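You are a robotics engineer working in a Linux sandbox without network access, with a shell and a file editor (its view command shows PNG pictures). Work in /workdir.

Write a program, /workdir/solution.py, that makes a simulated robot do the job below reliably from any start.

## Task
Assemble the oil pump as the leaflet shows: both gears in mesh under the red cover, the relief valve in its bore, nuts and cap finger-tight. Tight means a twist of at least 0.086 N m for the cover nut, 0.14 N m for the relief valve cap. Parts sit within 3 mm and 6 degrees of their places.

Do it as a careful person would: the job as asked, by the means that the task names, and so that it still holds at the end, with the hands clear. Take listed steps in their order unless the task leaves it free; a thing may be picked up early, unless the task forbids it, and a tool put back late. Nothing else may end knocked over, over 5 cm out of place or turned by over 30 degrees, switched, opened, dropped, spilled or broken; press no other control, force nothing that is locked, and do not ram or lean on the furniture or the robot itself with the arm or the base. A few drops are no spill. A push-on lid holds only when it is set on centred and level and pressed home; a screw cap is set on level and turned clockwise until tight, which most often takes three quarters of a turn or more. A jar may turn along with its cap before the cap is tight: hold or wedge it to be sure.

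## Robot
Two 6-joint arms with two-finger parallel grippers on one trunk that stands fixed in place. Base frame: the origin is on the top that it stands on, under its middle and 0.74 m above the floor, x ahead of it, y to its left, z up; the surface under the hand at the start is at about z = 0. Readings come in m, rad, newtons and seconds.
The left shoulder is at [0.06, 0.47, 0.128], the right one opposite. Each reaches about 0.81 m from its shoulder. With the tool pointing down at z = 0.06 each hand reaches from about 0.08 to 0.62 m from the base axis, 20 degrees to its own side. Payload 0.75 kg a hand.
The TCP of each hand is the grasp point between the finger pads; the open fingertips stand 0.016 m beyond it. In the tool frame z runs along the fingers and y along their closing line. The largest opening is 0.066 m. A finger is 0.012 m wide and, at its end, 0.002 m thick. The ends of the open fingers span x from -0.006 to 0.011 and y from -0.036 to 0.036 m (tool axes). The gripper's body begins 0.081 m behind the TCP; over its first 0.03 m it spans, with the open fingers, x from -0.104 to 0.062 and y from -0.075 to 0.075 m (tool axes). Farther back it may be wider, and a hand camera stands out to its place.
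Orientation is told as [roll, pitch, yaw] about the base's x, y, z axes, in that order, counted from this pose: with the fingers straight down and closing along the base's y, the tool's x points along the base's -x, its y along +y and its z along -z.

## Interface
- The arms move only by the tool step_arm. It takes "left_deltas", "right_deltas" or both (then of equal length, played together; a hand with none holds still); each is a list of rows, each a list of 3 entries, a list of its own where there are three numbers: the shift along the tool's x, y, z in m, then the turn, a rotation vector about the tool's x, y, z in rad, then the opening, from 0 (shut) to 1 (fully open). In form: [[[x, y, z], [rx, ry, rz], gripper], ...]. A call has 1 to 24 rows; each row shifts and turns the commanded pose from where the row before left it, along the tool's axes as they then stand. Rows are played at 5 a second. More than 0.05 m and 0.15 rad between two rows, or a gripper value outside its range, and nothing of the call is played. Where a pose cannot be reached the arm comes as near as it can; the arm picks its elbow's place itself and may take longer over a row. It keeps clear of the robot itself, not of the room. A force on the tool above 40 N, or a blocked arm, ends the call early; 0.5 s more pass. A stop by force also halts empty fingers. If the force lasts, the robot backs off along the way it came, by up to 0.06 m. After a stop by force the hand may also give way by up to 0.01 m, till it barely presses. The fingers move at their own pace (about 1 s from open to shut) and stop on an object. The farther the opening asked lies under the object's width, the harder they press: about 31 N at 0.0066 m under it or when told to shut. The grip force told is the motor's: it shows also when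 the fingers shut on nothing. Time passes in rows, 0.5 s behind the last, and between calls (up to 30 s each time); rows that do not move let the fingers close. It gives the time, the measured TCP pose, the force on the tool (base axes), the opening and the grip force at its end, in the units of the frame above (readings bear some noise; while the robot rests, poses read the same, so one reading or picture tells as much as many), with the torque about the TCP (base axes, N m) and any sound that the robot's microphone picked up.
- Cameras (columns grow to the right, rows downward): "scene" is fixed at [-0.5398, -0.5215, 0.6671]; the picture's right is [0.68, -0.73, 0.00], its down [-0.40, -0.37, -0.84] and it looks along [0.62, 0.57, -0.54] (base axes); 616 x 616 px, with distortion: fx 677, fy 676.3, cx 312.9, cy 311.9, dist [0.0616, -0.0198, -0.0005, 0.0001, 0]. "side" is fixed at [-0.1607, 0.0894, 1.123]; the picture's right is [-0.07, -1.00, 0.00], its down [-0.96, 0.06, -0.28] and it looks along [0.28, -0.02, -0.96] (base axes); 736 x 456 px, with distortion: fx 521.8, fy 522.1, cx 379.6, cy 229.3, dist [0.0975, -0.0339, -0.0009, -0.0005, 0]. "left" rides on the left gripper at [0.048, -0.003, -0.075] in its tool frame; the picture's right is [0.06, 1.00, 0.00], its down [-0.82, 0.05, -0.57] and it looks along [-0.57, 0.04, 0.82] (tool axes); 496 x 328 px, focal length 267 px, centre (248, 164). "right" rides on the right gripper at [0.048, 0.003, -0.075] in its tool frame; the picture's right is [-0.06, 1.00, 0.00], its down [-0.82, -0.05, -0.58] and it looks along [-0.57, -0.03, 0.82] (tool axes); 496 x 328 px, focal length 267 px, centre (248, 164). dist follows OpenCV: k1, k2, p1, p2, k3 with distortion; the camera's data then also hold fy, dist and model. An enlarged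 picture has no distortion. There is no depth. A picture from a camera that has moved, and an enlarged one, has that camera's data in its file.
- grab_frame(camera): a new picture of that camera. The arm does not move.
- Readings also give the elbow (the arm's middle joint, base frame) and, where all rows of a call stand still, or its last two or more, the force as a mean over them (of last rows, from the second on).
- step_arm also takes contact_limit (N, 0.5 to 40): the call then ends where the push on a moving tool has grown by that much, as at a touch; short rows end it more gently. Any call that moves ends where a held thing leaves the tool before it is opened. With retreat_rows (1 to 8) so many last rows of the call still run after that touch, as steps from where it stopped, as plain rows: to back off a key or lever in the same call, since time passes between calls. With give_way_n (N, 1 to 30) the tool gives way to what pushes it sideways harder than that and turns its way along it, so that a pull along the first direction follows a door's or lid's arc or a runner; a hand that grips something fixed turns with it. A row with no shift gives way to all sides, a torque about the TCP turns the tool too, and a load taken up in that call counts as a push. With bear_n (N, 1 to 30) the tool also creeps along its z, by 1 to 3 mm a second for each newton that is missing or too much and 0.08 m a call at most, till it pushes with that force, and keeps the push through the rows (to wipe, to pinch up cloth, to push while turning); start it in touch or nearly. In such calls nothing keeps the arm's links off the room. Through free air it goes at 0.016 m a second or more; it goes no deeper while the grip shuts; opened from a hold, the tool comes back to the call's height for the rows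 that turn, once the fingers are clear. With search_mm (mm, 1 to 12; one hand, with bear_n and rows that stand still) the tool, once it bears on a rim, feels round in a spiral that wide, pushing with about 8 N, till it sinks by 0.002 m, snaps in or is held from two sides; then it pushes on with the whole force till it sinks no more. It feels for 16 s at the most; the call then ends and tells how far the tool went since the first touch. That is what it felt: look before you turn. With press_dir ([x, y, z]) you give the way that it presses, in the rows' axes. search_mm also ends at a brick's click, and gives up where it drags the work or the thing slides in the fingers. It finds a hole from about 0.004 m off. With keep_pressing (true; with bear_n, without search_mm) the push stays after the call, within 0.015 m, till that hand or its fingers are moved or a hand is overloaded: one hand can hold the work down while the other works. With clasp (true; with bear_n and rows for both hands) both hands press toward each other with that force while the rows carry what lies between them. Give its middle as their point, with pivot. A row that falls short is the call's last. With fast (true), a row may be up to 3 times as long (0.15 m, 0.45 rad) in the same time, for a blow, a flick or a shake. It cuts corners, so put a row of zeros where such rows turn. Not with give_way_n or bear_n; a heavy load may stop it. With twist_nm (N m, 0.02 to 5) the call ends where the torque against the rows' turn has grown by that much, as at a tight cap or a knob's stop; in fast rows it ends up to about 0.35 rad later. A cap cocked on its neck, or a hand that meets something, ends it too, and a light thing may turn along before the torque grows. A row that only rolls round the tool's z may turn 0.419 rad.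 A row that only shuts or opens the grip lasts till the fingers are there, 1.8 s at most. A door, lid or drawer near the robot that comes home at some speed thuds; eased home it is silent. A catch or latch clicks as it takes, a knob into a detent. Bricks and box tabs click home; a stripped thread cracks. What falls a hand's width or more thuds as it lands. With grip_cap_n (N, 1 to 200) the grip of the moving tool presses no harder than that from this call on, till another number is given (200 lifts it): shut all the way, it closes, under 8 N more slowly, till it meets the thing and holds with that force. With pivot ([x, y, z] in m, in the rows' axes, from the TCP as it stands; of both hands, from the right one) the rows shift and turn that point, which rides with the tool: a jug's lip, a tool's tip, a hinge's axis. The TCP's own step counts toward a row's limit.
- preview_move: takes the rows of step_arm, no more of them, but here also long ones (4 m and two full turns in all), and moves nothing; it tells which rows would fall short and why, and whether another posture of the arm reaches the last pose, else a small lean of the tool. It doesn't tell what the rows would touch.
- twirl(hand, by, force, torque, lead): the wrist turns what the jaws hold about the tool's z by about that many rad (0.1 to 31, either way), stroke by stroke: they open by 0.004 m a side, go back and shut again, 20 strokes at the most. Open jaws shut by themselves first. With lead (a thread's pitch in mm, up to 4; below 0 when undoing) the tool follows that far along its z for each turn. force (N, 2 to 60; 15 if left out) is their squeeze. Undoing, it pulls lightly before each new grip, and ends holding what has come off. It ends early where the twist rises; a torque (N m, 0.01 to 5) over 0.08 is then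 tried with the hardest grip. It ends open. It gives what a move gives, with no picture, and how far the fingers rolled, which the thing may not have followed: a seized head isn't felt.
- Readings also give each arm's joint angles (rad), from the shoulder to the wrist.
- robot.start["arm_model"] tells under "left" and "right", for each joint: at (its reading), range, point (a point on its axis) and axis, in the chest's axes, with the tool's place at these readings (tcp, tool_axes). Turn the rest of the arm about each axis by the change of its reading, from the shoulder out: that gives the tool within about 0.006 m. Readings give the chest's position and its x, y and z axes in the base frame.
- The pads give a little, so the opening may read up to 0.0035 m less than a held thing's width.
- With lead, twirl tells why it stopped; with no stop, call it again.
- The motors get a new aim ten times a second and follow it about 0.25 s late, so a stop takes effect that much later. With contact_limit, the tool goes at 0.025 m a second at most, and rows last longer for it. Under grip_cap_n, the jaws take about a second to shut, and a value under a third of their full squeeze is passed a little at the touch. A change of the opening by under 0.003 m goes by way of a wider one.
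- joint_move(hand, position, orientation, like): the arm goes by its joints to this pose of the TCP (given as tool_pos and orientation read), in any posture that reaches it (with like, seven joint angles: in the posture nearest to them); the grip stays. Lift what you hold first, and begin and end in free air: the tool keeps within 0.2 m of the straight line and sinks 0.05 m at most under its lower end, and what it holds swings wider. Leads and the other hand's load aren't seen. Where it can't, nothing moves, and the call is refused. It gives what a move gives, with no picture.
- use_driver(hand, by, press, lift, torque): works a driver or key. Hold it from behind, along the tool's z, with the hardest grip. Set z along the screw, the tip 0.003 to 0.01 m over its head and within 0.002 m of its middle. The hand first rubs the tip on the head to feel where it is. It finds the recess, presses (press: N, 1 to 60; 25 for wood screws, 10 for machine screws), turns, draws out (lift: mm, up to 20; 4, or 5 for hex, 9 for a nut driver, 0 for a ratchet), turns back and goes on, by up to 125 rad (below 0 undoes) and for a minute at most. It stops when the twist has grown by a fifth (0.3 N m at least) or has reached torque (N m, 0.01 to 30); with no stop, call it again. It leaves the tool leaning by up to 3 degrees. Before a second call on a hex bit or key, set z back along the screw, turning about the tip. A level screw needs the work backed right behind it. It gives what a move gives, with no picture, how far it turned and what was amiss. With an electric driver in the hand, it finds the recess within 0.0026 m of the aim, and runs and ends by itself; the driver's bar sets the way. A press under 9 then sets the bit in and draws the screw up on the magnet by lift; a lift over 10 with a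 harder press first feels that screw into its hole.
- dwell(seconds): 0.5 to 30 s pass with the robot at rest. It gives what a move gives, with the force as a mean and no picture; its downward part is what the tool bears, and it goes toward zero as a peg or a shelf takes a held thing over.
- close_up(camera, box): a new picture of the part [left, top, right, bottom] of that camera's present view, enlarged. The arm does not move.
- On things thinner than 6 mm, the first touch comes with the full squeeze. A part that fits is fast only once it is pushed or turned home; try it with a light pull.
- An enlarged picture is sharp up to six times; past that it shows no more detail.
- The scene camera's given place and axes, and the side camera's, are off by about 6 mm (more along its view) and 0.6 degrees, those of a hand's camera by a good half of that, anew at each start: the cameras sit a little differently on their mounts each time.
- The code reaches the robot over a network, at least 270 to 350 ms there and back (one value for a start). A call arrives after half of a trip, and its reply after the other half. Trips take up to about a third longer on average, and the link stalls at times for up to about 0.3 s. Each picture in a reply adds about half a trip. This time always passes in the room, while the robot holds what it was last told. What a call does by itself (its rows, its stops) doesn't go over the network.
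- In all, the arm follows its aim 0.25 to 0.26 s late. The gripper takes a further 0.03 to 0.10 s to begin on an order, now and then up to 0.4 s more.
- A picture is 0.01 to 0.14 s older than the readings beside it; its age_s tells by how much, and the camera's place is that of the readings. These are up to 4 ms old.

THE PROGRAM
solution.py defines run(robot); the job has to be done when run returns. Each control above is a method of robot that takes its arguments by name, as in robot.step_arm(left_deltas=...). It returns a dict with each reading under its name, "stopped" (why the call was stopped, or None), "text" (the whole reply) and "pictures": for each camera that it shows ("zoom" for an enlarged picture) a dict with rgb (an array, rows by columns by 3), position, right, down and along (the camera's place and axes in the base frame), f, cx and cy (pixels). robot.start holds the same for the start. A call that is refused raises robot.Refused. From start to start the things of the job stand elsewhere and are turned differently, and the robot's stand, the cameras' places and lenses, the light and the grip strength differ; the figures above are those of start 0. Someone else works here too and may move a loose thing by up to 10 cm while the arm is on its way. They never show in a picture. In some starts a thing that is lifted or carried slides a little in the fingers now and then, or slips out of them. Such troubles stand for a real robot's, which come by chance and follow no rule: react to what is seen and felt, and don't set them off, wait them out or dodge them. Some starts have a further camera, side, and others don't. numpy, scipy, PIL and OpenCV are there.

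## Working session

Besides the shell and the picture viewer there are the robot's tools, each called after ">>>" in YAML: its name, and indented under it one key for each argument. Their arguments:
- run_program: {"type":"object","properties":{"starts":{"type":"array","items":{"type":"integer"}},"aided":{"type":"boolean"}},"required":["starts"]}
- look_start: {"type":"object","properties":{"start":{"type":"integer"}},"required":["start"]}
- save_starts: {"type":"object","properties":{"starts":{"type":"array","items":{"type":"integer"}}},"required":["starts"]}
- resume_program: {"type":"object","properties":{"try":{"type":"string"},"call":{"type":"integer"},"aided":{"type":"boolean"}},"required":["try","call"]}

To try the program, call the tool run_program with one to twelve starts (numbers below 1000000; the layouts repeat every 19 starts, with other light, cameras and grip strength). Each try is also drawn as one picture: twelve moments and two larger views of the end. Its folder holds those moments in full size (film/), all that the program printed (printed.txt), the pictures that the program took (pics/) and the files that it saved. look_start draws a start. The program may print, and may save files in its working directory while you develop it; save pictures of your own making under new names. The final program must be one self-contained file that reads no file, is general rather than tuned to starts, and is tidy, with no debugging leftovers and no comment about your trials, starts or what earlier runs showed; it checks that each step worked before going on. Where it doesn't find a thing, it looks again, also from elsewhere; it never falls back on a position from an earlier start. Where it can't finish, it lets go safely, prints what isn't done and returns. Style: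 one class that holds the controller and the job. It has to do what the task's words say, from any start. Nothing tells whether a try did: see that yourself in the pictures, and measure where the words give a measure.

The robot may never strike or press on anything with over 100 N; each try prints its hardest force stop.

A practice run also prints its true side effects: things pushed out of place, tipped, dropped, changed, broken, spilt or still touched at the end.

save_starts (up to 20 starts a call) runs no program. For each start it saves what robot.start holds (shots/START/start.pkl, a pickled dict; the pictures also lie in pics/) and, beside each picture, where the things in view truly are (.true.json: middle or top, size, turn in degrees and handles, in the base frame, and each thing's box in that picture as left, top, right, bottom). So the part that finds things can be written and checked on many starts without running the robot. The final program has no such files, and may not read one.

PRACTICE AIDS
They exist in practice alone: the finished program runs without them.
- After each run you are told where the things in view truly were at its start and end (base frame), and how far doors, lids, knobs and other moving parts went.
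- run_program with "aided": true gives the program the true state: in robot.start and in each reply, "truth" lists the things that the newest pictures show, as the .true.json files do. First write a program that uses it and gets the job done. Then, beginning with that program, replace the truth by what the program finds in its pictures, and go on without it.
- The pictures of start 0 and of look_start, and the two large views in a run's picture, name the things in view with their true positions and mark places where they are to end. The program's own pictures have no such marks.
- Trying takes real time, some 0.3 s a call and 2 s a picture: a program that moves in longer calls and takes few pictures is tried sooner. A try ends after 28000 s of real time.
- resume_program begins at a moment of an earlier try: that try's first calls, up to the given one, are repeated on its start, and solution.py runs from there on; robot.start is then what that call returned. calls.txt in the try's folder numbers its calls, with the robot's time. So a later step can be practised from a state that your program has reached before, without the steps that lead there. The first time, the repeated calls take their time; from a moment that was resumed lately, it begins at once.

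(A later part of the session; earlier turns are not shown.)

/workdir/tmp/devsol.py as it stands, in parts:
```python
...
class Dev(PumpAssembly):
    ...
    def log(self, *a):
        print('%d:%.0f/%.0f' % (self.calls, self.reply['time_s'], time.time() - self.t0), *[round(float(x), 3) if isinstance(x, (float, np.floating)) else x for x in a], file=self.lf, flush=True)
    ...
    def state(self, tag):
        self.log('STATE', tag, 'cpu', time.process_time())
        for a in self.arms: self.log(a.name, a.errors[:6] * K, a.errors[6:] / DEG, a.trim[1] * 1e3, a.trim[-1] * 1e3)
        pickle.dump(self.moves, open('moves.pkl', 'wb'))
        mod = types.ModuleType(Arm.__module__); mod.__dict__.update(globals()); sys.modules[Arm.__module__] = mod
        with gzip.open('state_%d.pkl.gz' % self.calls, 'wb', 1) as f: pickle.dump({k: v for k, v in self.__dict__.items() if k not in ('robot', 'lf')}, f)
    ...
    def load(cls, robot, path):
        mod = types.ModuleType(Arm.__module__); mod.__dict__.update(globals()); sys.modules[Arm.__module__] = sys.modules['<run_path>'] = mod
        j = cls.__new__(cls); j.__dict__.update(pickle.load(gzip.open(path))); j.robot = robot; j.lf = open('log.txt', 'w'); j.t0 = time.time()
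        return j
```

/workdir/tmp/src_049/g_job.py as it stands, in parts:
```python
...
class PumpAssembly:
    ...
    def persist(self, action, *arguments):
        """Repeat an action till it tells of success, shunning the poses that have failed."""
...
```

>>> run_program:
  starts: [511016,518929,526854,534763,542688,550595,558520,566446,574358,582272,590201,598126]
  aided: false

```text
start 511016: the program ran to its end; ended at 962 s after 554 calls; force stops 0; side effects: none; picture: runs/049_start511016/film.png
truly, at the start (base frame, m): oil pump body middle [0.203, -0.097, 0.039], turned -161.0 degrees; drive gear middle [0.279, 0.298, 0.035], turned 143.0 degrees; idler gear middle [0.203, 0.023, 0.025], turned 164.0 degrees; pump cover middle [0.04, 0.247, 0.013], turned 92.0 degrees; relief plunger middle [0.107, 0.082, 0.018], turned -33.0 degrees; relief spring middle [0.174, -0.326, 0.014], turned 67.0 degrees; cover nut middle [0.172, -0.228, 0.006], turned 131.0 degrees; cover nut middle [0.096, -0.2, 0.006], turned 173.0 degrees; relief valve cap middle [0.016, -0.151, 0.017], turned 121.0 degrees; duct tape middle [0.5, -0.45, 0.024], turned -78.0 degrees; leaflet middle [0.444, -0.047, 0.133], turned -104.0 degrees
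truly, at the end (base frame, m): oil pump body middle [0.2, -0.101, 0.039], turned -163.0 degrees; drive gear middle [0.213, -0.085, 0.047], turned -43.0 degrees; idler gear middle [0.18, -0.096, 0.037], turned 131.0 degrees; pump cover middle [0.196, -0.091, 0.061], turned -163.0 degrees; relief plunger middle [0.211, -0.138, 0.052], turned -31.0 degrees; relief spring middle [0.212, -0.137, 0.062], turned 115.0 degrees; cover nut middle [0.243, -0.076, 0.067], turned -90.0 degrees; cover nut middle [0.149, -0.104, 0.067], turned 135.0 degrees; relief valve cap middle [0.211, -0.138, 0.065], turned 156.0 degrees; duct tape middle [0.5, -0.45, 0.024], turned -78.0 degrees; leaflet middle [0.444, -0.047, 0.133], turned -104.0 degrees
The oil pump is assembled.

start 518929: the program ran to its end; ended at 1218 s after 769 calls; force stops 0; side effects: none; picture: runs/049_start518929/film.png
truly, at the start (base frame, m): oil pump body middle [0.045, -0.3, 0.039], turned -169.0 degrees; drive gear middle [0.123, 0.179, 0.035], turned 133.0 degrees; idler gear middle [0.328, 0.267, 0.025], turned 109.0 degrees; pump cover middle [0.147, 0.014, 0.013], turned -90.0 degrees; relief plunger middle [0.233, -0.04, 0.018], turned 51.0 degrees; relief spring middle [0.171, -0.253, 0.014], turned 118.0 degrees; cover nut middle [0.231, -0.192, 0.006], turned 90.0 degrees; cover nut middle [0.27, -0.044, 0.006], turned -165.0 degrees; relief valve cap middle [0.111, -0.117, 0.017], turned -32.0 degrees; duct tape middle [0.5, -0.35, 0.024], turned -78.0 degrees; leaflet middle [0.416, -0.002, 0.133], turned -96.0 degrees
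truly, at the end (base frame, m): oil pump body middle [0.042, -0.277, 0.039], turned -175.0 degrees; drive gear middle [0.058, -0.263, 0.047], turned -24.0 degrees; idler gear middle [0.024, -0.266, 0.037], turned 53.0 degrees; pump cover middle [0.041, -0.264, 0.061], turned -175.0 degrees; relief plunger middle [0.045, -0.315, 0.052], turned 67.0 degrees; relief spring middle [0.045, -0.314, 0.062], turned 150.0 degrees; cover nut middle [0.09, -0.26, 0.067], turned 140.0 degrees; cover nut middle [-0.008, -0.27, 0.067], turned 2.0 degrees; relief valve cap middle [0.045, -0.315, 0.065], turned -35.0 degrees; duct tape middle [0.5, -0.35, 0.024], turned -78.0 degrees
The oil pump is assembled.

start 526854: the program ran to its end; ended at 1123 s after 631 calls; force stops 0; side effects: none; picture: runs/049_start526854/film.png
truly, at the start (base frame, m): oil pump body middle [0.094, -0.198, 0.039], turned 147.0 degrees; drive gear middle [0.085, -0.016, 0.035], turned 67.0 degrees; idler gear middle [0.236, 0.399, 0.025], turned 71.0 degrees; pump cover middle [0.129, 0.204, 0.013], turned 170.0 degrees; relief plunger middle [0.272, -0.032, 0.018], turned 49.0 degrees; relief spring middle [0.143, -0.085, 0.014], turned -3.0 degrees; cover nut middle [0.119, -0.362, 0.006], turned 52.0 degrees; cover nut middle [0.39, -0.204, 0.006], turned 2.0 degrees; relief valve cap middle [0.235, 0.025, 0.017], turned -41.0 degrees; leaflet middle [0.447, 0.059, 0.133], turned -80.0 degrees; duct tape middle [0.5, -0.35, 0.024], turned -78.0 degrees
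truly, at the end (base frame, m): oil pump body middle [0.093, -0.206, 0.039], turned 147.0 degrees; drive gear middle [0.114, -0.206, 0.047], turned -167.0 degrees; idler gear middle [0.084, -0.187, 0.037], turned -170.0 degrees; pump cover middle [0.099, -0.196, 0.061], turned 147.0 degrees; relief plunger middle [0.072, -0.238, 0.052], turned 42.0 degrees; relief spring middle [0.071, -0.238, 0.062], turned 0.0 degrees; cover nut middle [0.058, -0.17, 0.067], turned -48.0 degrees; cover nut middle [0.14, -0.223, 0.067], turned -124.0 degrees; relief valve cap middle [0.072, -0.239, 0.065], turned -39.0 degrees; duct tape middle [0.5, -0.35, 0.024], turned -78.0 degrees; leaflet middle [0.447, 0.059, 0.133], turned -80.0 degrees
The oil pump is assembled.

start 534763: the program ran to its end; ended at 1129 s after 714 calls; force stops 0; side effects: none; picture: runs/049_start534763/film.png
truly, at the start (base frame, m): oil pump body middle [0.133, -0.013, 0.039], turned -176.0 degrees; drive gear middle [0.031, -0.327, 0.028], turned -179.0 degrees; idler gear middle [0.161, -0.123, 0.025], turned -94.0 degrees; pump cover middle [0.203, -0.274, 0.013], turned 35.0 degrees; relief plunger middle [0.025, -0.104, 0.018], turned -116.0 degrees; relief spring middle [0.104, 0.257, 0.014], turned 96.0 degrees; cover nut middle [0.247, 0.09, 0.006], turned -126.0 degrees; cover nut middle [0.198, 0.348, 0.006], turned 70.0 degrees; relief valve cap middle [0.114, 0.121, 0.017], turned -137.0 degrees
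truly, at the end (base frame, m): oil pump body middle [0.132, -0.021, 0.039], turned -177.0 degrees; drive gear middle [0.149, -0.008, 0.047], turned 63.0 degrees; idler gear middle [0.114, -0.01, 0.037], turned -146.0 degrees; pump cover middle [0.131, -0.009, 0.061], turned -177.0 degrees; relief plunger middle [0.135, -0.059, 0.052], turned -13.0 degrees; relief spring middle [0.135, -0.06, 0.062], turned -63.0 degrees; cover nut middle [0.18, -0.006, 0.067], turned 137.0 degrees; cover nut middle [0.083, -0.012, 0.067], turned 94.0 degrees; relief valve cap middle [0.134, -0.059, 0.065], turned 74.0 degrees
The oil pump is assembled.

start 542688: the program ran to its end; ended at 1080 s after 590 calls; force stops 0; side effects: none; picture: runs/049_start542688/film.png
truly, at the start (base frame, m): oil pump body middle [0.172, 0.052, 0.039], turned -84.0 degrees; drive gear middle [0.111, 0.313, 0.02], turned 88.0 degrees; idler gear middle [0.313, 0.318, 0.025], turned 16.0 degrees; pump cover middle [0.079, 0.215, 0.013], turned 165.0 degrees; relief plunger middle [0.028, -0.277, 0.018], turned -177.0 degrees; relief spring middle [0.207, -0.072, 0.014], turned -75.0 degrees; cover nut middle [0.052, -0.096, 0.006], turned 31.0 degrees; cover nut middle [0.157, -0.234, 0.006], turned -33.0 degrees; relief valve cap middle [0.109, -0.349, 0.017], turned 127.0 degrees; leaflet middle [0.382, -0.086, 0.133], turned -89.0 degrees; duct tape middle [0.5, -0.4, 0.024], turned -78.0 degrees
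truly, at the end (base frame, m): oil pump body middle [0.172, 0.052, 0.039], turned -85.0 degrees; drive gear middle [0.159, 0.068, 0.047], turned 50.0 degrees; idler gear middle [0.162, 0.033, 0.037], turned 123.0 degrees; pump cover middle [0.161, 0.05, 0.061], turned -84.0 degrees; relief plunger middle [0.21, 0.056, 0.052], turned -110.0 degrees; relief spring middle [0.211, 0.056, 0.062], turned -68.0 degrees; cover nut middle [0.156, 0.099, 0.067], turned 21.0 degrees; cover nut middle [0.165, 0.002, 0.067], turned -54.0 degrees; relief valve cap middle [0.211, 0.055, 0.065], turned -95.0 degrees; duct tape middle [0.5, -0.4, 0.024], turned -78.0 degrees; leaflet middle [0.382, -0.086, 0.133], turned -89.0 degrees
The oil pump is assembled.

start 550595: the program ran to its end; ended at 934 s after 540 calls; force stops 0; side effects: none; picture: runs/049_start550595/film.png
truly, at the start (base frame, m): oil pump body middle [0.224, -0.1, 0.039], turned 79.0 degrees; drive gear middle [0.074, -0.065, 0.035], turned 68.0 degrees; idler gear middle [0.267, 0.253, 0.025], turned -91.0 degrees; pump cover middle [0.032, 0.268, 0.013], turned -39.0 degrees; relief plunger middle [0.105, -0.33, 0.018], turned 62.0 degrees; relief spring middle [0.214, -0.34, 0.014], turned -39.0 degrees; cover nut middle [0.265, -0.236, 0.006], turned 64.0 degrees; cover nut middle [0.004, -0.285, 0.006], turned 52.0 degrees; relief valve cap middle [0.111, -0.194, 0.017], turned -174.0 degrees; duct tape middle [0.5, -0.45, 0.024], turned -78.0 degrees
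truly, at the end (base frame, m): oil pump body middle [0.221, -0.104, 0.039], turned 78.0 degrees; drive gear middle [0.229, -0.123, 0.047], turned 168.0 degrees; idler gear middle [0.236, -0.089, 0.037], turned -138.0 degrees; pump cover middle [0.232, -0.107, 0.061], turned 78.0 degrees; relief plunger middle [0.184, -0.095, 0.052], turned 6.0 degrees; relief spring middle [0.184, -0.095, 0.062], turned -62.0 degrees; cover nut middle [0.242, -0.058, 0.067], turned 135.0 degrees; cover nut middle [0.222, -0.154, 0.067], turned -29.0 degrees; relief valve cap middle [0.183, -0.096, 0.065], turned 114.0 degrees; duct tape middle [0.5, -0.45, 0.024], turned -78.0 degrees; leaflet middle [0.431, -0.05, 0.133], turned -94.0 degrees
The oil pump is assembled.

start 558520: the program ran to its end; ended at 963 s after 561 calls; force stops 0; side effects: none; picture: runs/049_start558520/film.png
truly, at the start (base frame, m): oil pump body middle [0.139, 0.136, 0.039], turned -126.0 degrees; drive gear middle [0.102, 0.312, 0.02], turned 98.0 degrees; idler gear middle [0.273, 0.376, 0.025], turned 24.0 degrees; pump cover middle [0.014, 0.3, 0.013], turned 97.0 degrees; relief plunger middle [0.172, -0.053, 0.018], turned 124.0 degrees; relief spring middle [-0.005, -0.179, 0.014], turned 25.0 degrees; cover nut middle [0.108, -0.008, 0.006], turned -121.0 degrees; cover nut middle [0.041, -0.093, 0.006], turned -117.0 degrees; relief valve cap middle [0.066, -0.267, 0.017], turned -18.0 degrees; leaflet middle [0.445, 0.03, 0.133], turned -87.0 degrees; duct tape middle [0.5, -0.35, 0.024], turned -78.0 degrees
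truly, at the end (base frame, m): oil pump body middle [0.139, 0.138, 0.039], turned -125.0 degrees; drive gear middle [0.139, 0.159, 0.047], turned -5.0 degrees; idler gear middle [0.119, 0.13, 0.037], turned 97.0 degrees; pump cover middle [0.129, 0.144, 0.061], turned -125.0 degrees; relief plunger middle [0.17, 0.116, 0.052], turned -3.0 degrees; relief spring middle [0.17, 0.115, 0.062], turned -47.0 degrees; cover nut middle [0.158, 0.185, 0.067], turned 100.0 degrees; cover nut middle [0.101, 0.105, 0.067], turned -35.0 degrees; relief valve cap middle [0.17, 0.116, 0.065], turned 105.0 degrees; duct tape middle [0.5, -0.35, 0.024], turned -78.0 degrees
The oil pump is assembled.

start 566446: the program ran to its end; ended at 1084 s after 584 calls; force stops 0; side effects: none; picture: runs/049_start566446/film.png
truly, at the start (base frame, m): oil pump body middle [0.236, 0.107, 0.039], turned 83.0 degrees; drive gear middle [0.107, -0.017, 0.035], turned 92.0 degrees; idler gear middle [0.221, 0.411, 0.025], turned -96.0 degrees; pump cover middle [0.049, 0.327, 0.013], turned 33.0 degrees; relief plunger middle [0.135, -0.1, 0.018], turned 71.0 degrees; relief spring middle [-0.001, -0.163, 0.014], turned 48.0 degrees; cover nut middle [0.241, -0.292, 0.006], turned 48.0 degrees; cover nut middle [0.089, -0.251, 0.006], turned 167.0 degrees; relief valve cap middle [0.116, -0.341, 0.017], turned 83.0 degrees; leaflet middle [0.416, 0.158, 0.133], turned -90.0 degrees; duct tape middle [0.5, -0.35, 0.024], turned -78.0 degrees
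truly, at the end (base frame, m): oil pump body middle [0.233, 0.11, 0.039], turned 83.0 degrees; drive gear middle [0.242, 0.092, 0.047], turned -144.0 degrees; idler gear middle [0.247, 0.126, 0.037], turned -176.0 degrees; pump cover middle [0.244, 0.109, 0.061], turned 82.0 degrees; relief plunger middle [0.195, 0.116, 0.052], turned 19.0 degrees; relief spring middle [0.195, 0.115, 0.062], turned -166.0 degrees; cover nut middle [0.25, 0.158, 0.067], turned -37.0 degrees; cover nut middle [0.238, 0.06, 0.067], turned -126.0 degrees; relief valve cap middle [0.195, 0.115, 0.065], turned -106.0 degrees; duct tape middle [0.5, -0.35, 0.024], turned -78.0 degrees; leaflet middle [0.416, 0.158, 0.133], turned -90.0 degrees
The oil pump is assembled.

start 574358: the program ran to its end; ended at 1082 s after 609 calls; force stops 0; side effects: none; picture: runs/049_start574358/film.png
truly, at the start (base frame, m): oil pump body middle [0.124, 0.108, 0.039], turned -84.0 degrees; drive gear middle [0.103, -0.03, 0.035], turned -17.0 degrees; idler gear middle [0.249, 0.239, 0.025], turned 165.0 degrees; pump cover middle [0.046, 0.316, 0.013], turned -1.0 degrees; relief plunger middle [0.32, -0.282, 0.018], turned -134.0 degrees; relief spring middle [0.297, 0.083, 0.014], turned 173.0 degrees; cover nut middle [0.142, -0.159, 0.006], turned -72.0 degrees; cover nut middle [0.183, -0.017, 0.006], turned 153.0 degrees; relief valve cap middle [0.233, -0.088, 0.017], turned -20.0 degrees; leaflet middle [0.432, 0.009, 0.133], turned -93.0 degrees; duct tape middle [0.5, -0.35, 0.024], turned -78.0 degrees
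truly, at the end (base frame, m): oil pump body middle [0.124, 0.128, 0.039], turned -57.0 degrees; drive gear middle [0.105, 0.136, 0.047], turned -28.0 degrees; idler gear middle [0.124, 0.107, 0.037], turned 3.0 degrees; pump cover middle [0.114, 0.121, 0.061], turned -58.0 degrees; relief plunger middle [0.157, 0.148, 0.052], turned 15.0 degrees; relief spring middle [0.157, 0.147, 0.062], turned -146.0 degrees; cover nut middle [0.088, 0.163, 0.067], turned -12.0 degrees; cover nut middle [0.141, 0.08, 0.067], turned -1.0 degrees; relief valve cap middle [0.157, 0.149, 0.065], turned 51.0 degrees; duct tape middle [0.5, -0.35, 0.024], turned -78.0 degrees
The oil pump is assembled.

start 582272: the program ran to its end; ended at 1128 s after 646 calls; force stops 0; side effects: none; picture: runs/049_start582272/film.png
truly, at the start (base frame, m): oil pump body middle [0.121, -0.161, 0.039], turned 156.0 degrees; drive gear middle [0.098, 0.16, 0.018], turned -96.0 degrees; idler gear middle [0.157, 0.283, 0.025], turned 51.0 degrees; pump cover middle [0.048, 0.21, 0.013], turned -116.0 degrees; relief plunger middle [0.202, -0.018, 0.018], turned 38.0 degrees; relief spring middle [0.081, 0.051, 0.014], turned -156.0 degrees; cover nut middle [0.234, -0.239, 0.006], turned -1.0 degrees; cover nut middle [0.201, -0.408, 0.006], turned 93.0 degrees; relief valve cap middle [0.213, -0.305, 0.017], turned -87.0 degrees; duct tape middle [0.5, -0.45, 0.024], turned -78.0 degrees; leaflet middle [0.391, -0.085, 0.133], turned -100.0 degrees
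truly, at the end (base frame, m): oil pump body middle [0.119, -0.167, 0.039], turned 153.0 degrees; drive gear middle [0.14, -0.165, 0.047], turned 19.0 degrees; idler gear middle [0.109, -0.149, 0.037], turned -55.0 degrees; pump cover middle [0.125, -0.157, 0.061], turned 153.0 degrees; relief plunger middle [0.102, -0.201, 0.052], turned 40.0 degrees; relief spring middle [0.102, -0.201, 0.062], turned -104.0 degrees; cover nut middle [0.081, -0.135, 0.067], turned 108.0 degrees; cover nut middle [0.168, -0.179, 0.067], turned -161.0 degrees; relief valve cap middle [0.102, -0.202, 0.065], turned 25.0 degrees; duct tape middle [0.5, -0.45, 0.024], turned -78.0 degrees; leaflet middle [0.391, -0.085, 0.133], turned -100.0 degrees
The oil pump is assembled.

start 590201: the program ran to its end; ended at 1196 s after 642 calls; force stops 0; side effects: none; picture: runs/049_start590201/film.png
truly, at the start (base frame, m): oil pump body middle [0.152, -0.289, 0.039], turned -172.0 degrees; drive gear middle [0.159, 0.113, 0.035], turned 33.0 degrees; idler gear middle [0.297, 0.398, 0.025], turned -116.0 degrees; pump cover middle [0.053, 0.256, 0.013], turned 173.0 degrees; relief plunger middle [0.112, 0.061, 0.018], turned -175.0 degrees; relief spring middle [0.302, -0.248, 0.014], turned -60.0 degrees; cover nut middle [0.006, -0.136, 0.006], turned 123.0 degrees; cover nut middle [0.214, -0.011, 0.006], turned 26.0 degrees; relief valve cap middle [0.13, -0.073, 0.017], turned 128.0 degrees; leaflet middle [0.435, 0.082, 0.133], turned -108.0 degrees; duct tape middle [0.5, -0.35, 0.024], turned -78.0 degrees
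truly, at the end (base frame, m): oil pump body middle [0.15, -0.297, 0.039], turned -173.0 degrees; drive gear middle [0.166, -0.283, 0.047], turned 4.0 degrees; idler gear middle [0.131, -0.287, 0.037], turned 172.0 degrees; pump cover middle [0.148, -0.285, 0.061], turned -173.0 degrees; relief plunger middle [0.155, -0.335, 0.052], turned -136.0 degrees; relief spring middle [0.155, -0.334, 0.062], turned 16.0 degrees; cover nut middle [0.197, -0.279, 0.067], turned -144.0 degrees; cover nut middle [0.1, -0.291, 0.067], turned -68.0 degrees; relief valve cap middle [0.155, -0.335, 0.065], turned 148.0 degrees; duct tape middle [0.5, -0.35, 0.024], turned -78.0 degrees; leaflet middle [0.435, 0.082, 0.133], turned -108.0 degrees
The oil pump is assembled.

start 598126: the program ran to its end; ended at 1088 s after 575 calls; force stops 0; side effects: none; picture: runs/049_start598126/film.png
truly, at the start (base frame, m): oil pump body middle [0.133, -0.113, 0.039], turned 90.0 degrees; drive gear middle [0.087, 0.053, 0.035], turned -175.0 degrees; idler gear middle [0.218, 0.064, 0.025], turned -129.0 degrees; pump cover middle [0.096, 0.268, 0.013], turned -115.0 degrees; relief plunger middle [0.212, -0.437, 0.018], turned 139.0 degrees; relief spring middle [0.105, -0.251, 0.014], turned 21.0 degrees; cover nut middle [0.021, -0.313, 0.006], turned 177.0 degrees; cover nut middle [0.109, -0.21, 0.006], turned 121.0 degrees; relief valve cap middle [0.231, -0.026, 0.017], turned -76.0 degrees; duct tape middle [0.5, -0.45, 0.024], turned -78.0 degrees; leaflet middle [0.441, 0.008, 0.133], turned -83.0 degrees
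truly, at the end (base frame, m): oil pump body middle [0.13, -0.115, 0.039], turned 89.0 degrees; drive gear middle [0.141, -0.133, 0.047], turned -86.0 degrees; idler gear middle [0.142, -0.098, 0.037], turned 103.0 degrees; pump cover middle [0.141, -0.116, 0.061], turned 89.0 degrees; relief plunger middle [0.092, -0.115, 0.052], turned 138.0 degrees; relief spring middle [0.092, -0.114, 0.062], turned -38.0 degrees; cover nut middle [0.141, -0.164, 0.067], turned 121.0 degrees; cover nut middle [0.142, -0.066, 0.067], turned -15.0 degrees; relief valve cap middle [0.091, -0.115, 0.065], turned -111.0 degrees; duct tape middle [0.5, -0.45, 0.024], turned -78.0 degrees
The oil pump is assembled.
```

```bash
cd /workdir && cp solution.py tmp/good_049.py && python3 - <<'E'
from PIL import Image, ImageDraw
import glob
fs=sorted(glob.glob('runs/049_start574358/pics/*.png'))
print(len(fs))
sel=fs[40:]
W,H=200,132
n=len(sel); cols=9
im=Image.new('RGB',(W*cols,H*((n+cols-1)//cols)))
for i,f in enumerate(sel):
    p=Image.open(f).convert('RGB').resize((W,H)); ImageDraw.Draw(p).text((4,4),f.split('/')[-1][:3],fill=(255,255,0))
    im.paste(p,((i%cols)*W,(i//cols)*H))
im.save('tmp/m049.png')
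E
```

```text
166
```

View /workdir/runs/049_start574358/film.png

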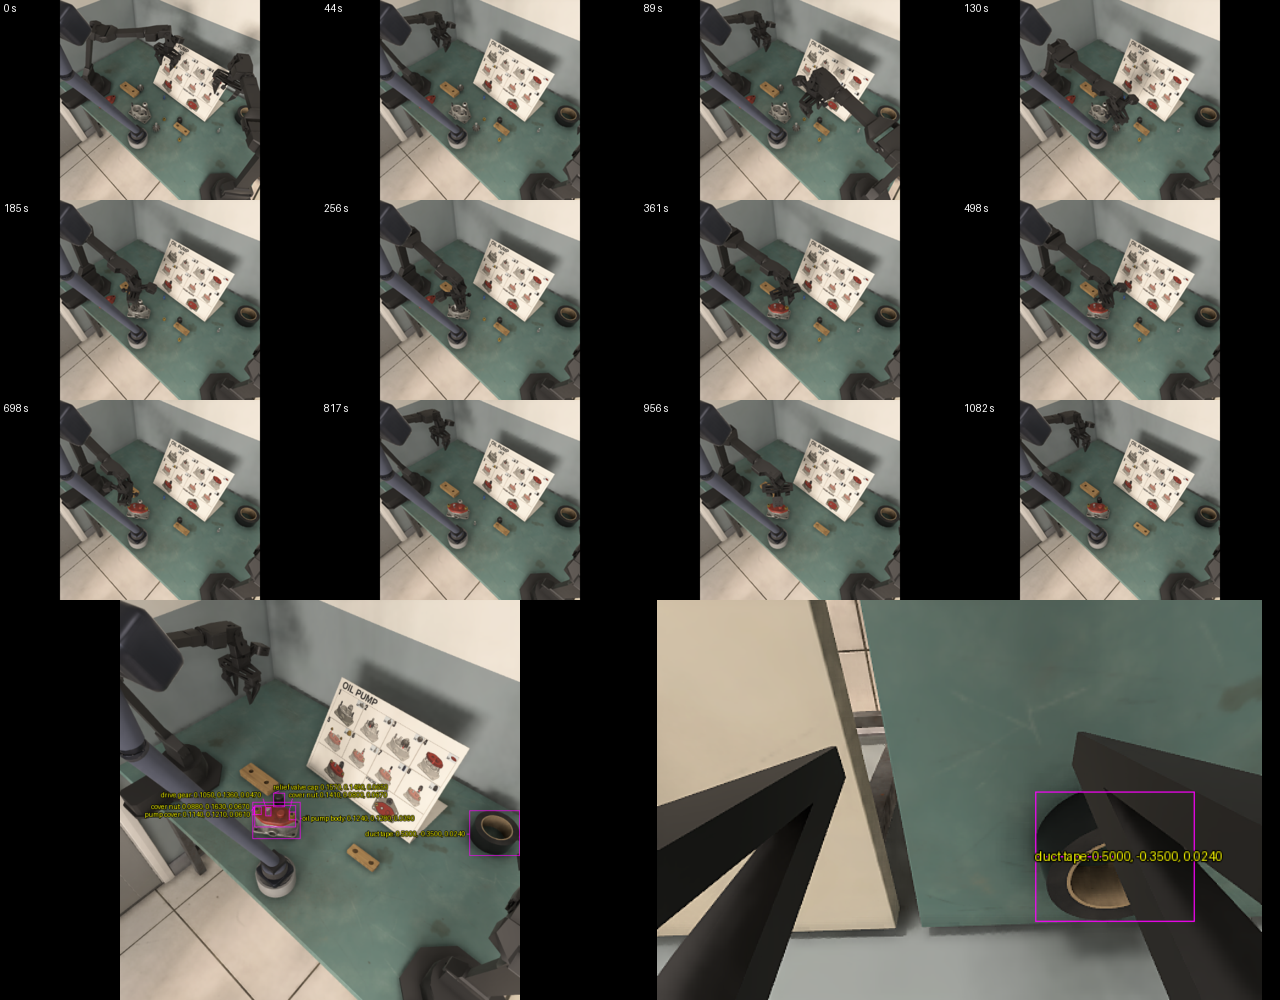

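View /workdir/tmp/m049.png

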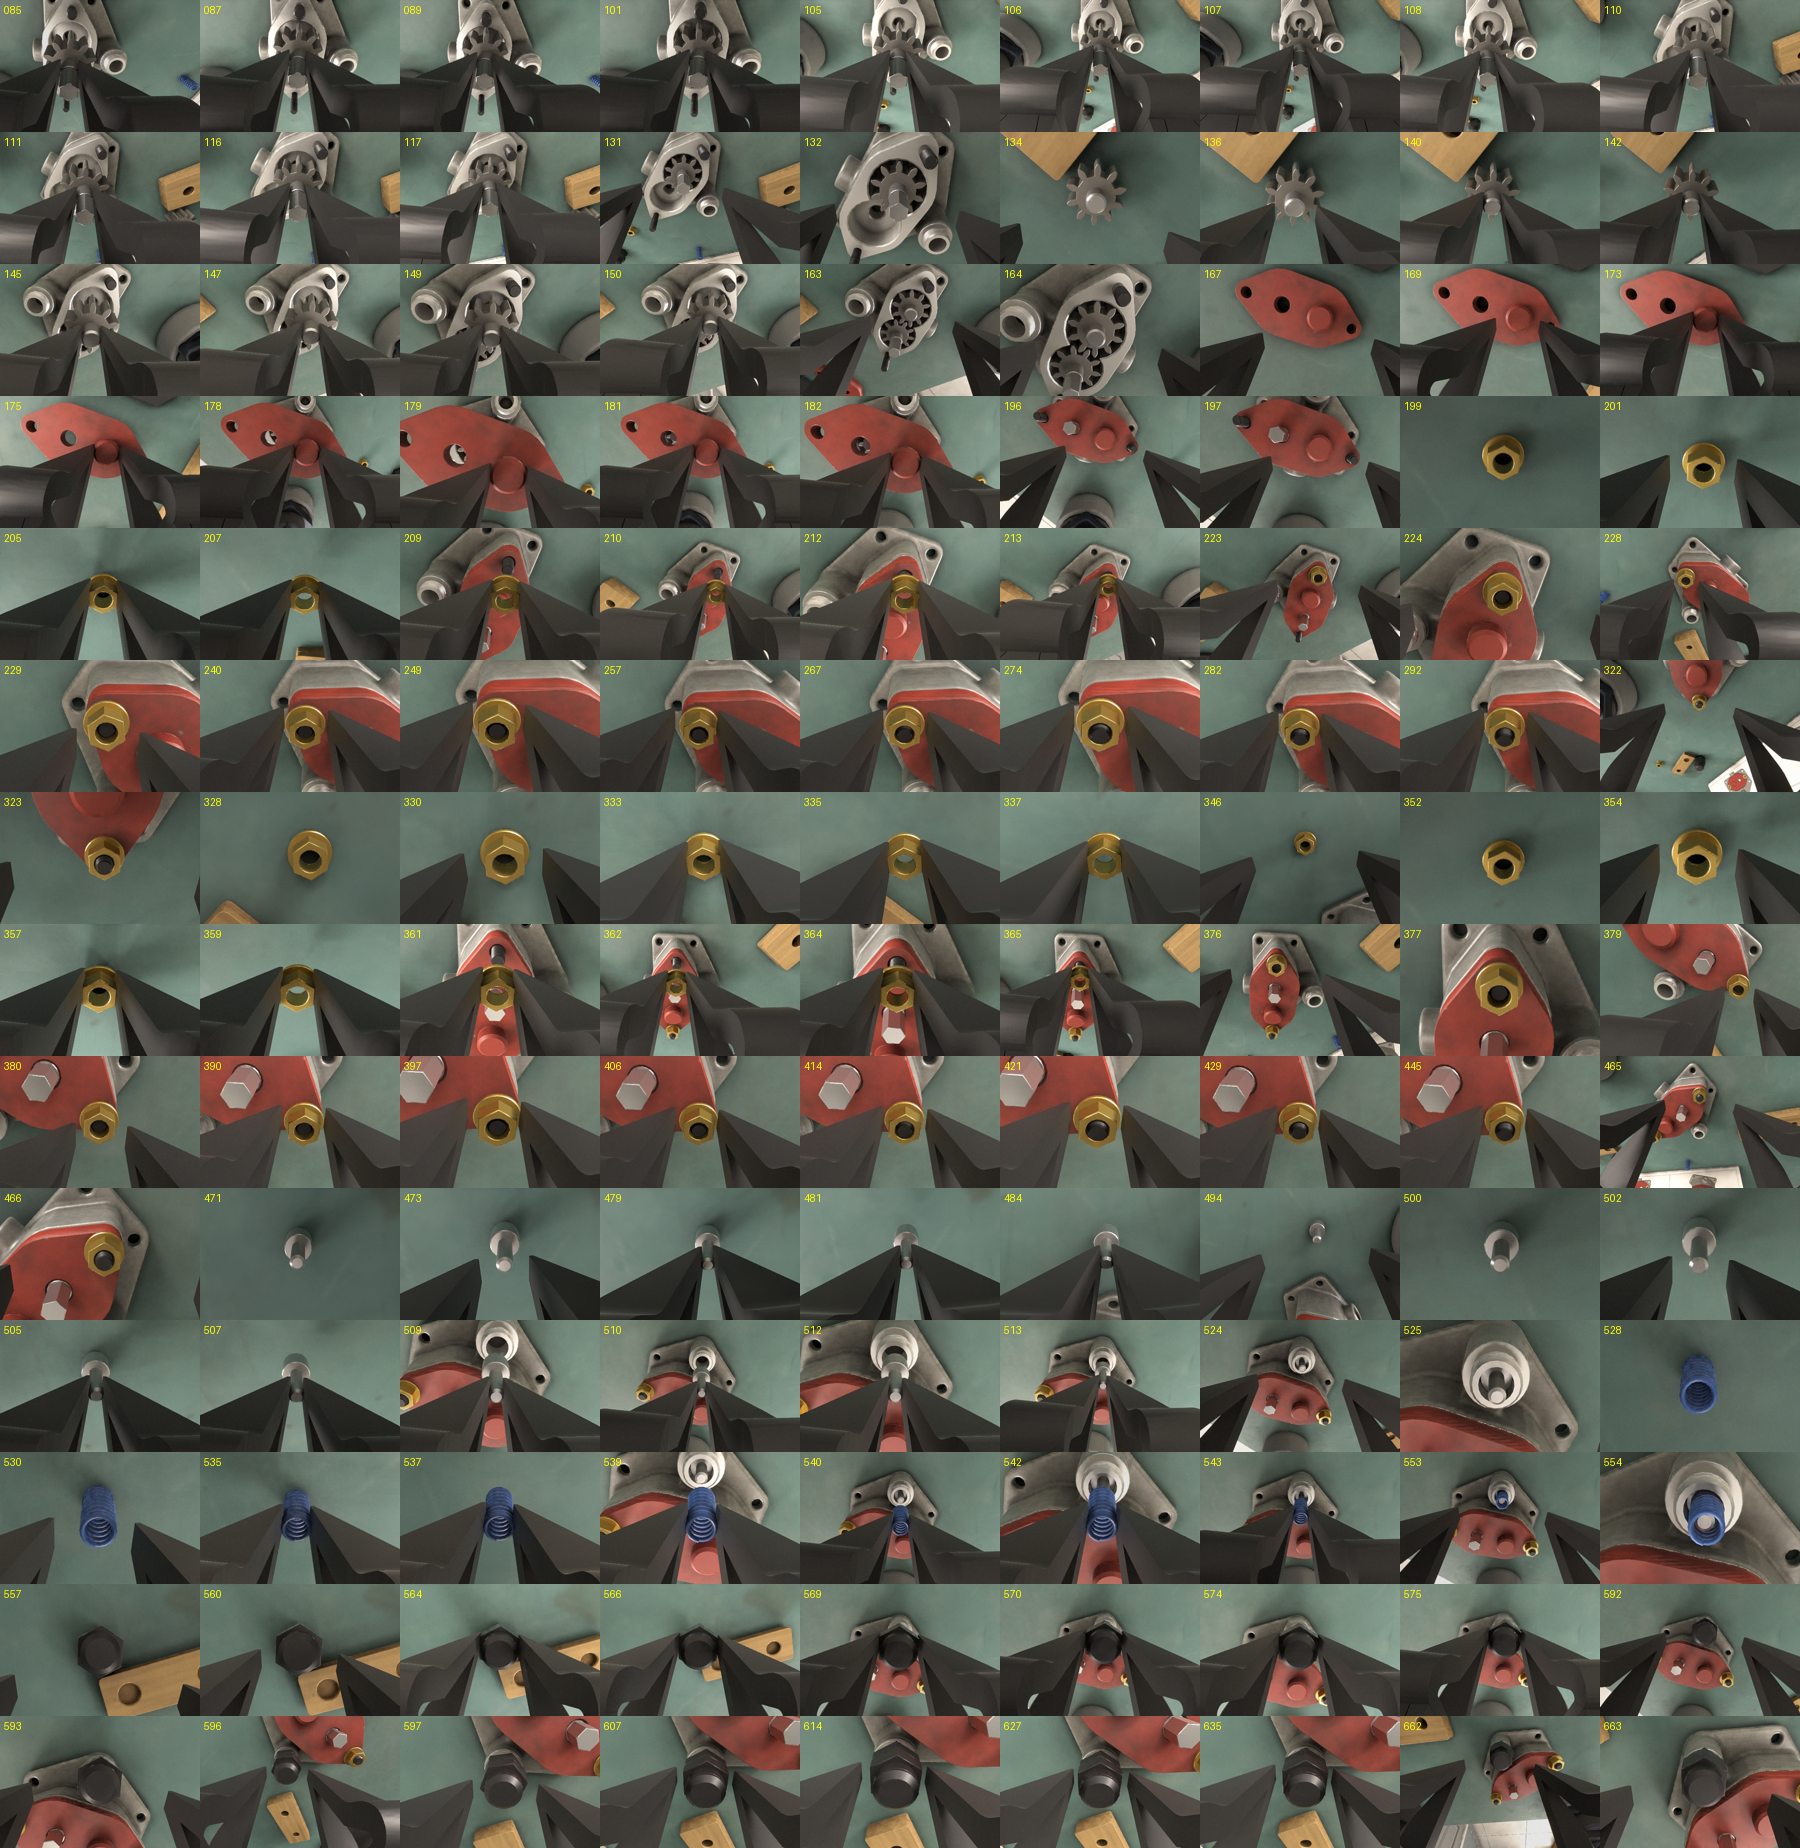

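```bash
cd /workdir && python3 - <<'E'
from PIL import Image, ImageDraw
import glob, json
fs=[f for f in sorted(glob.glob('runs/049_start574358/pics/*.png')) if 60<=int(f.split('/')[-1][:3])<=131]
W,H=420,278
n=len(fs); cols=4
im=Image.new('RGB',(W*cols,H*((n+cols-1)//cols)))
for i,f in enumerate(fs):
    p=Image.open(f).convert('RGB').resize((W,H)); ImageDraw.Draw(p).text((4,4),f.split('/')[-1][:3],fill=(255,255,0))
    im.paste(p,((i%cols)*W,(i//cols)*H))
    j=json.load(open(f[:-3]+'json')); print(f[-12:-9],j['position'],j['right'],j['f'])
im.save('tmp/m049b.png')
E
sed -n 52,105p runs/049_start574358/calls.txt | tr '\n' ';'
```

```text
062 [-0.0421, 0.1795, 1.3661] [-0.6875, -0.7262, 0.0] 607.0
066 [0.0629, -0.0157, 0.2088] [0.2178, 0.976, -0.012] 556.6
070 [0.0642, -0.0163, 0.1684] [0.2229, 0.9748, -0.0052] 476.1
079 [0.0623, -0.0174, 0.1329] [0.2132, 0.977, -0.0083] 326.3
081 [0.0623, -0.0175, 0.1556] [0.2153, 0.9766, -0.0017] 325.6
084 [0.1057, 0.1725, 0.1902] [0.984, 0.1736, -0.0409] 327.9
085 [0.1057, 0.1726, 0.19] [0.984, 0.1736, -0.0409] 349.5
087 [0.1062, 0.1728, 0.1691] [0.9842, 0.1725, -0.0398] 327.9
089 [0.1065, 0.1736, 0.1671] [0.984, 0.1734, -0.0399] 308.1
101 [0.1061, 0.1727, 0.1681] [0.9838, 0.1735, -0.0451] 328.7
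105 [0.0828, 0.1648, 0.1913] [0.776, 0.6301, -0.0266] 329.3
106 [0.0828, 0.1647, 0.1916] [0.7761, 0.63, -0.0271] 267.1
107 [0.0827, 0.1643, 0.1919] [0.7762, 0.6299, -0.028] 267.1
108 [0.0827, 0.1642, 0.1921] [0.7762, 0.6298, -0.0284] 301.1
110 [0.0647, 0.1554, 0.19] [0.3995, 0.9167, -0.0088] 328.1
111 [0.0647, 0.1555, 0.19] [0.3996, 0.9167, -0.0086] 323.9
116 [0.0645, 0.1536, 0.17] [0.3917, 0.9201, -0.011] 327.1
117 [0.0645, 0.1537, 0.17] [0.3917, 0.9201, -0.0109] 294.4
131 [0.0627, 0.153, 0.1803] [0.3984, 0.9172, -0.0052] 312.4
52 130.6 s close_up;53 132.9 s step_arm;54 134.5 s step_arm;55 135.9 s step_arm;56 137.4 s step_arm;57 138.9 s step_arm;58 140.4 s step_arm;59 142.1 s step_arm;60 142.4 s close_up;61 144.4 s step_arm;62 144.8 s close_up;63 149.2 s step_arm;64 149.6 s close_up;65 150.2 s close_up;66 152.4 s step_arm;67 152.8 s close_up;68 165.8 s close_up;69 167.8 s step_arm;70 169.3 s step_arm;71 170.8 s step_arm;72 172.3 s step_arm;73 173.8 s step_arm;74 175.3 s step_arm;75 176.8 s step_arm;76 178.3 s step_arm;77 179.8 s step_arm;78 180.2 s close_up;79 182.6 s joint_move;80 184.8 s step_arm;81 185.2 s close_up;82 185.8 s close_up;83 187.3 s close_up;84 188.0 s close_up;85 193.0 s step_arm;86 193.4 s close_up;87 194.0 s close_up;88 196.1 s step_arm;89 197.5 s step_arm;90 199.1 s step_arm;91 199.4 s close_up;92 200.1 s close_up;93 202.1 s step_arm;94 203.6 s step_arm;95 205.1 s step_arm;96 206.7 s step_arm;97 208.1 s step_arm;98 209.6 s step_arm;99 211.1 s step_arm;100 212.5 s step_arm;101 214.0 s step_arm;102 215.7 s step_arm;103 217.8 s step_arm;104 218.2 s close_up;105 219.1 s close_up;
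```

View /workdir/tmp/m049b.png

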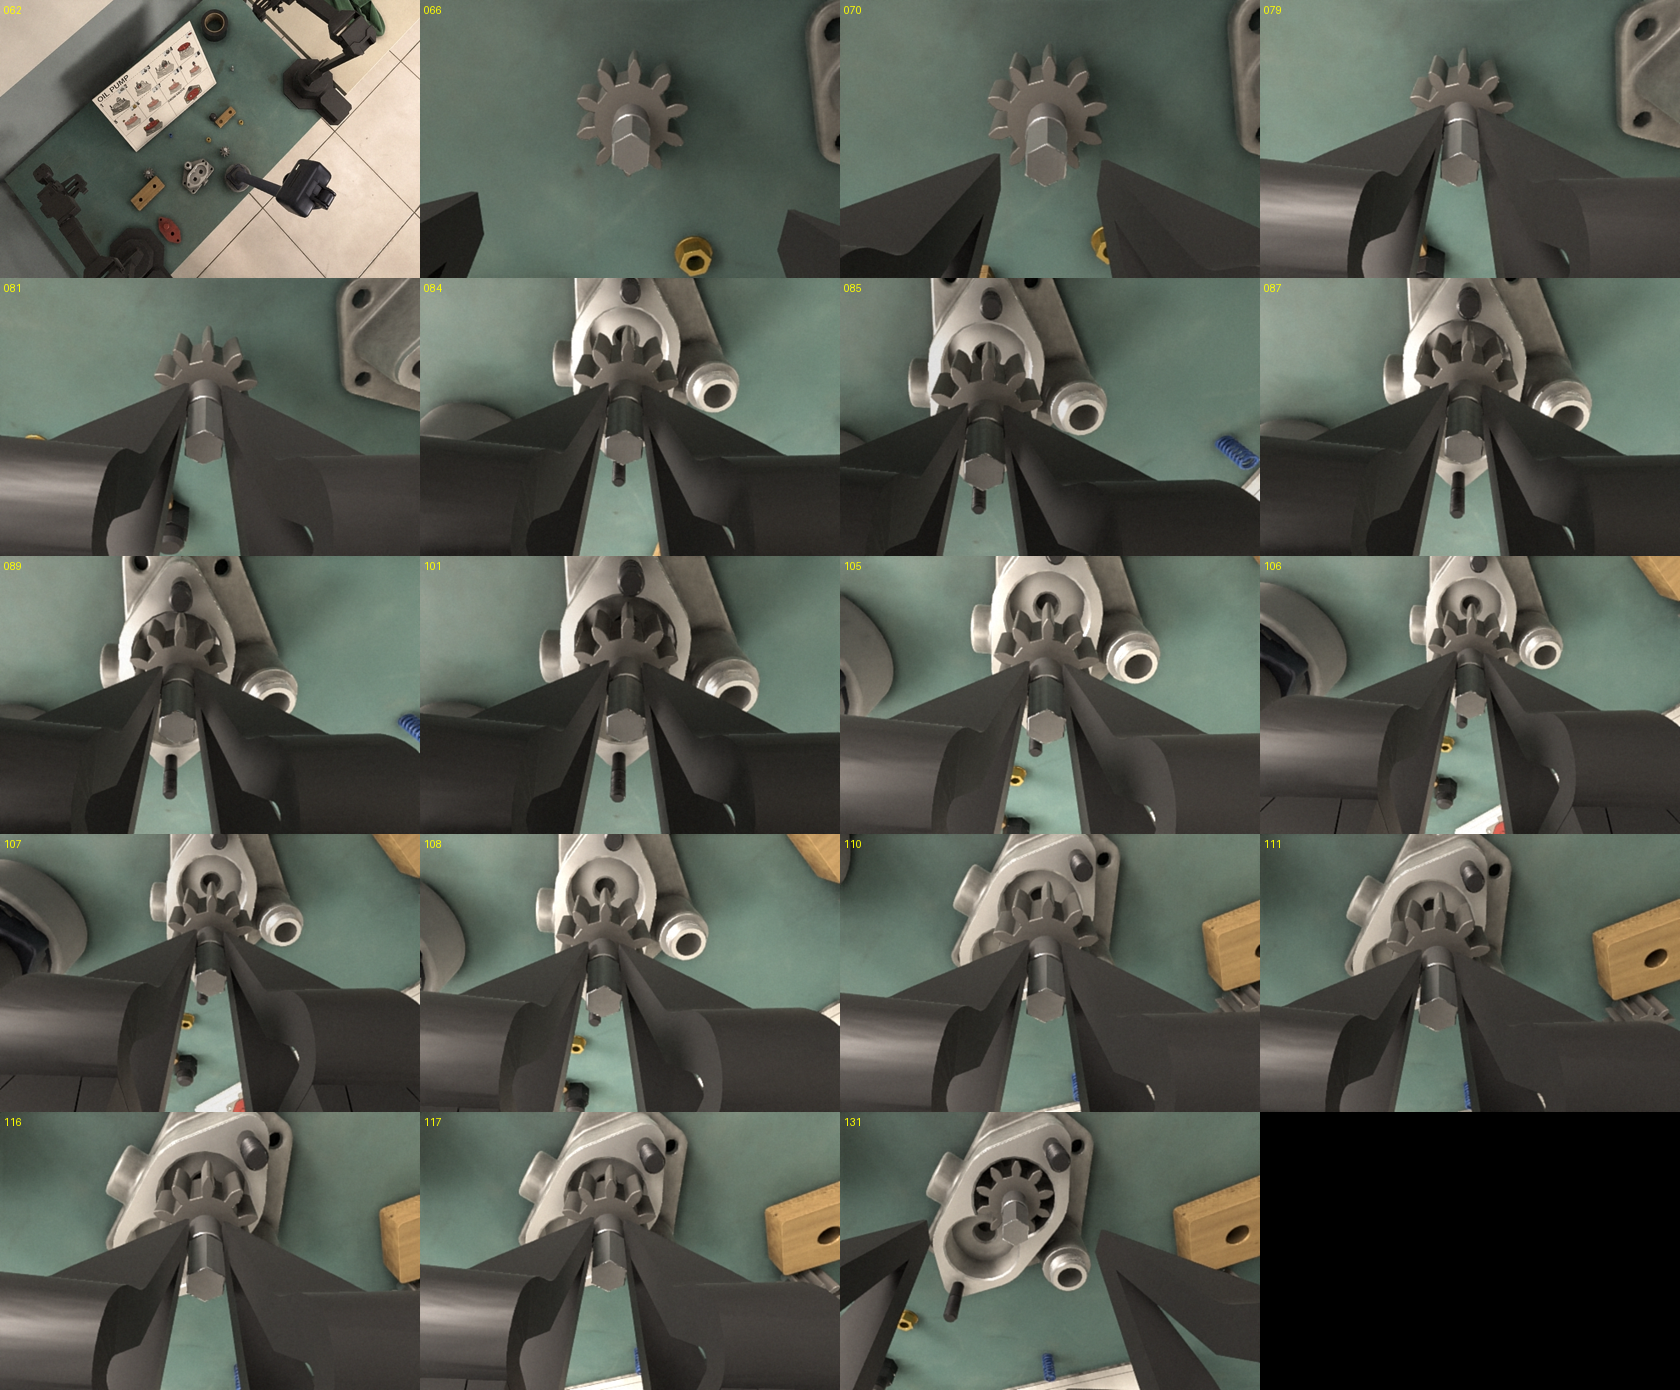

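```bash
cd /workdir && cat > first.py <<'E'
def run(robot):
    j=Dev(robot)
    try:
        j.persist(j.survey); j.state('surveyed')
        j.persist(j.fit, *j.steps[0])
    except Exception as e: print(repr(e)); j.log(traceback.format_exc())
    j.state('end')
    raise RuntimeError('partial test only')
E
sh mk.sh first.py; grep -h "SHORT" runs/03[0-9]*/log.txt runs/04*/log.txt | awk '{k=$3; v=$4; n[k]++; lim=(k=="nut"?10.7:(k=="cap"?9.5:6)); if (v>lim) s[k]=s[k]" "v; else if (v>2.5 && k!="nut" && k!="cap") m[k]=m[k]" "v} END {for (k in n) print k, n[k], "over:", s[k], " | mid:", m[k]}'; grep -n "TEETH_Z0\b.*=\|POCKET_Z.*=\|DECK_Z.*=" src/b_shapes.py | head
```

```text
idler 143 over:  17.309 17.681 17.722 17.74 18.869 17.598 17.995 18.543 17.685 18.395 17.739 18.147 17.938 18.513 17.827 18.165 18.109  | mid:  3.532
cap 106 over:  14.525 17.227 31.178  | mid: 
nut 195 over:  12.777 17.135 12.68  | mid: 
drive 142 over:  20.589 16.495 20.947 17.7 16.275 18.092 20.739  | mid:  3.568
plunger 111 over:  11.359 11.432 11.335 19.303  | mid: 
spring 104 over:   | mid:  3.118 2.535
cover 136 over:  32.576 32.68 32.775 32.855 32.945 33.007 32.883 33.268 33.199 33.018 27.971 28.861 39.201 36.995 23.998  | mid:  5.414 4.419
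103:DECK_Z, POCKET_Z, STUD_Z, SHOULDER_Z, TOWER_Z = 48.0, 26.0, 77.0, 47.3, 58.0
104:TEETH_Z0, TEETH_Z1, COVER_Z = 14.1, 35.6, 14.0
```

>>> run_program:
  starts: [574358]
  aided: true

```text
start 574358: the program crashed; ended at 154 s after 76 calls; force stops 0; side effects: none; picture: runs/050_start574358/film.png
truly, at the start (base frame, m): oil pump body middle [0.124, 0.108, 0.039], turned -84.0 degrees; drive gear middle [0.103, -0.03, 0.035], turned -17.0 degrees; idler gear middle [0.249, 0.239, 0.025], turned 165.0 degrees; pump cover middle [0.046, 0.316, 0.013], turned -1.0 degrees; relief plunger middle [0.32, -0.282, 0.018], turned -134.0 degrees; relief spring middle [0.297, 0.083, 0.014], turned 173.0 degrees; cover nut middle [0.142, -0.159, 0.006], turned -72.0 degrees; cover nut middle [0.183, -0.017, 0.006], turned 153.0 degrees; relief valve cap middle [0.233, -0.088, 0.017], turned -20.0 degrees; leaflet middle [0.432, 0.009, 0.133], turned -93.0 degrees; duct tape middle [0.5, -0.35, 0.024], turned -78.0 degrees
truly, at the end (base frame, m): oil pump body middle [0.124, 0.108, 0.039], turned -84.0 degrees; drive gear middle [0.11, 0.123, 0.047], turned -85.0 degrees; idler gear middle [0.249, 0.239, 0.025], turned 165.0 degrees; pump cover middle [0.046, 0.316, 0.013], turned -1.0 degrees; relief plunger middle [0.32, -0.282, 0.018], turned -134.0 degrees; relief spring middle [0.297, 0.083, 0.014], turned 173.0 degrees; cover nut middle [0.142, -0.159, 0.006], turned -72.0 degrees; cover nut middle [0.183, -0.017, 0.006], turned 153.0 degrees; relief valve cap middle [0.233, -0.088, 0.017], turned -20.0 degrees; duct tape middle [0.5, -0.35, 0.024], turned -78.0 degrees; leaflet middle [0.432, 0.009, 0.133], turned -93.0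 degrees
Traceback (most recent call last):
  File "solution.py", line 2381, in run
    raise RuntimeError('partial test only')
RuntimeError: partial test only
```

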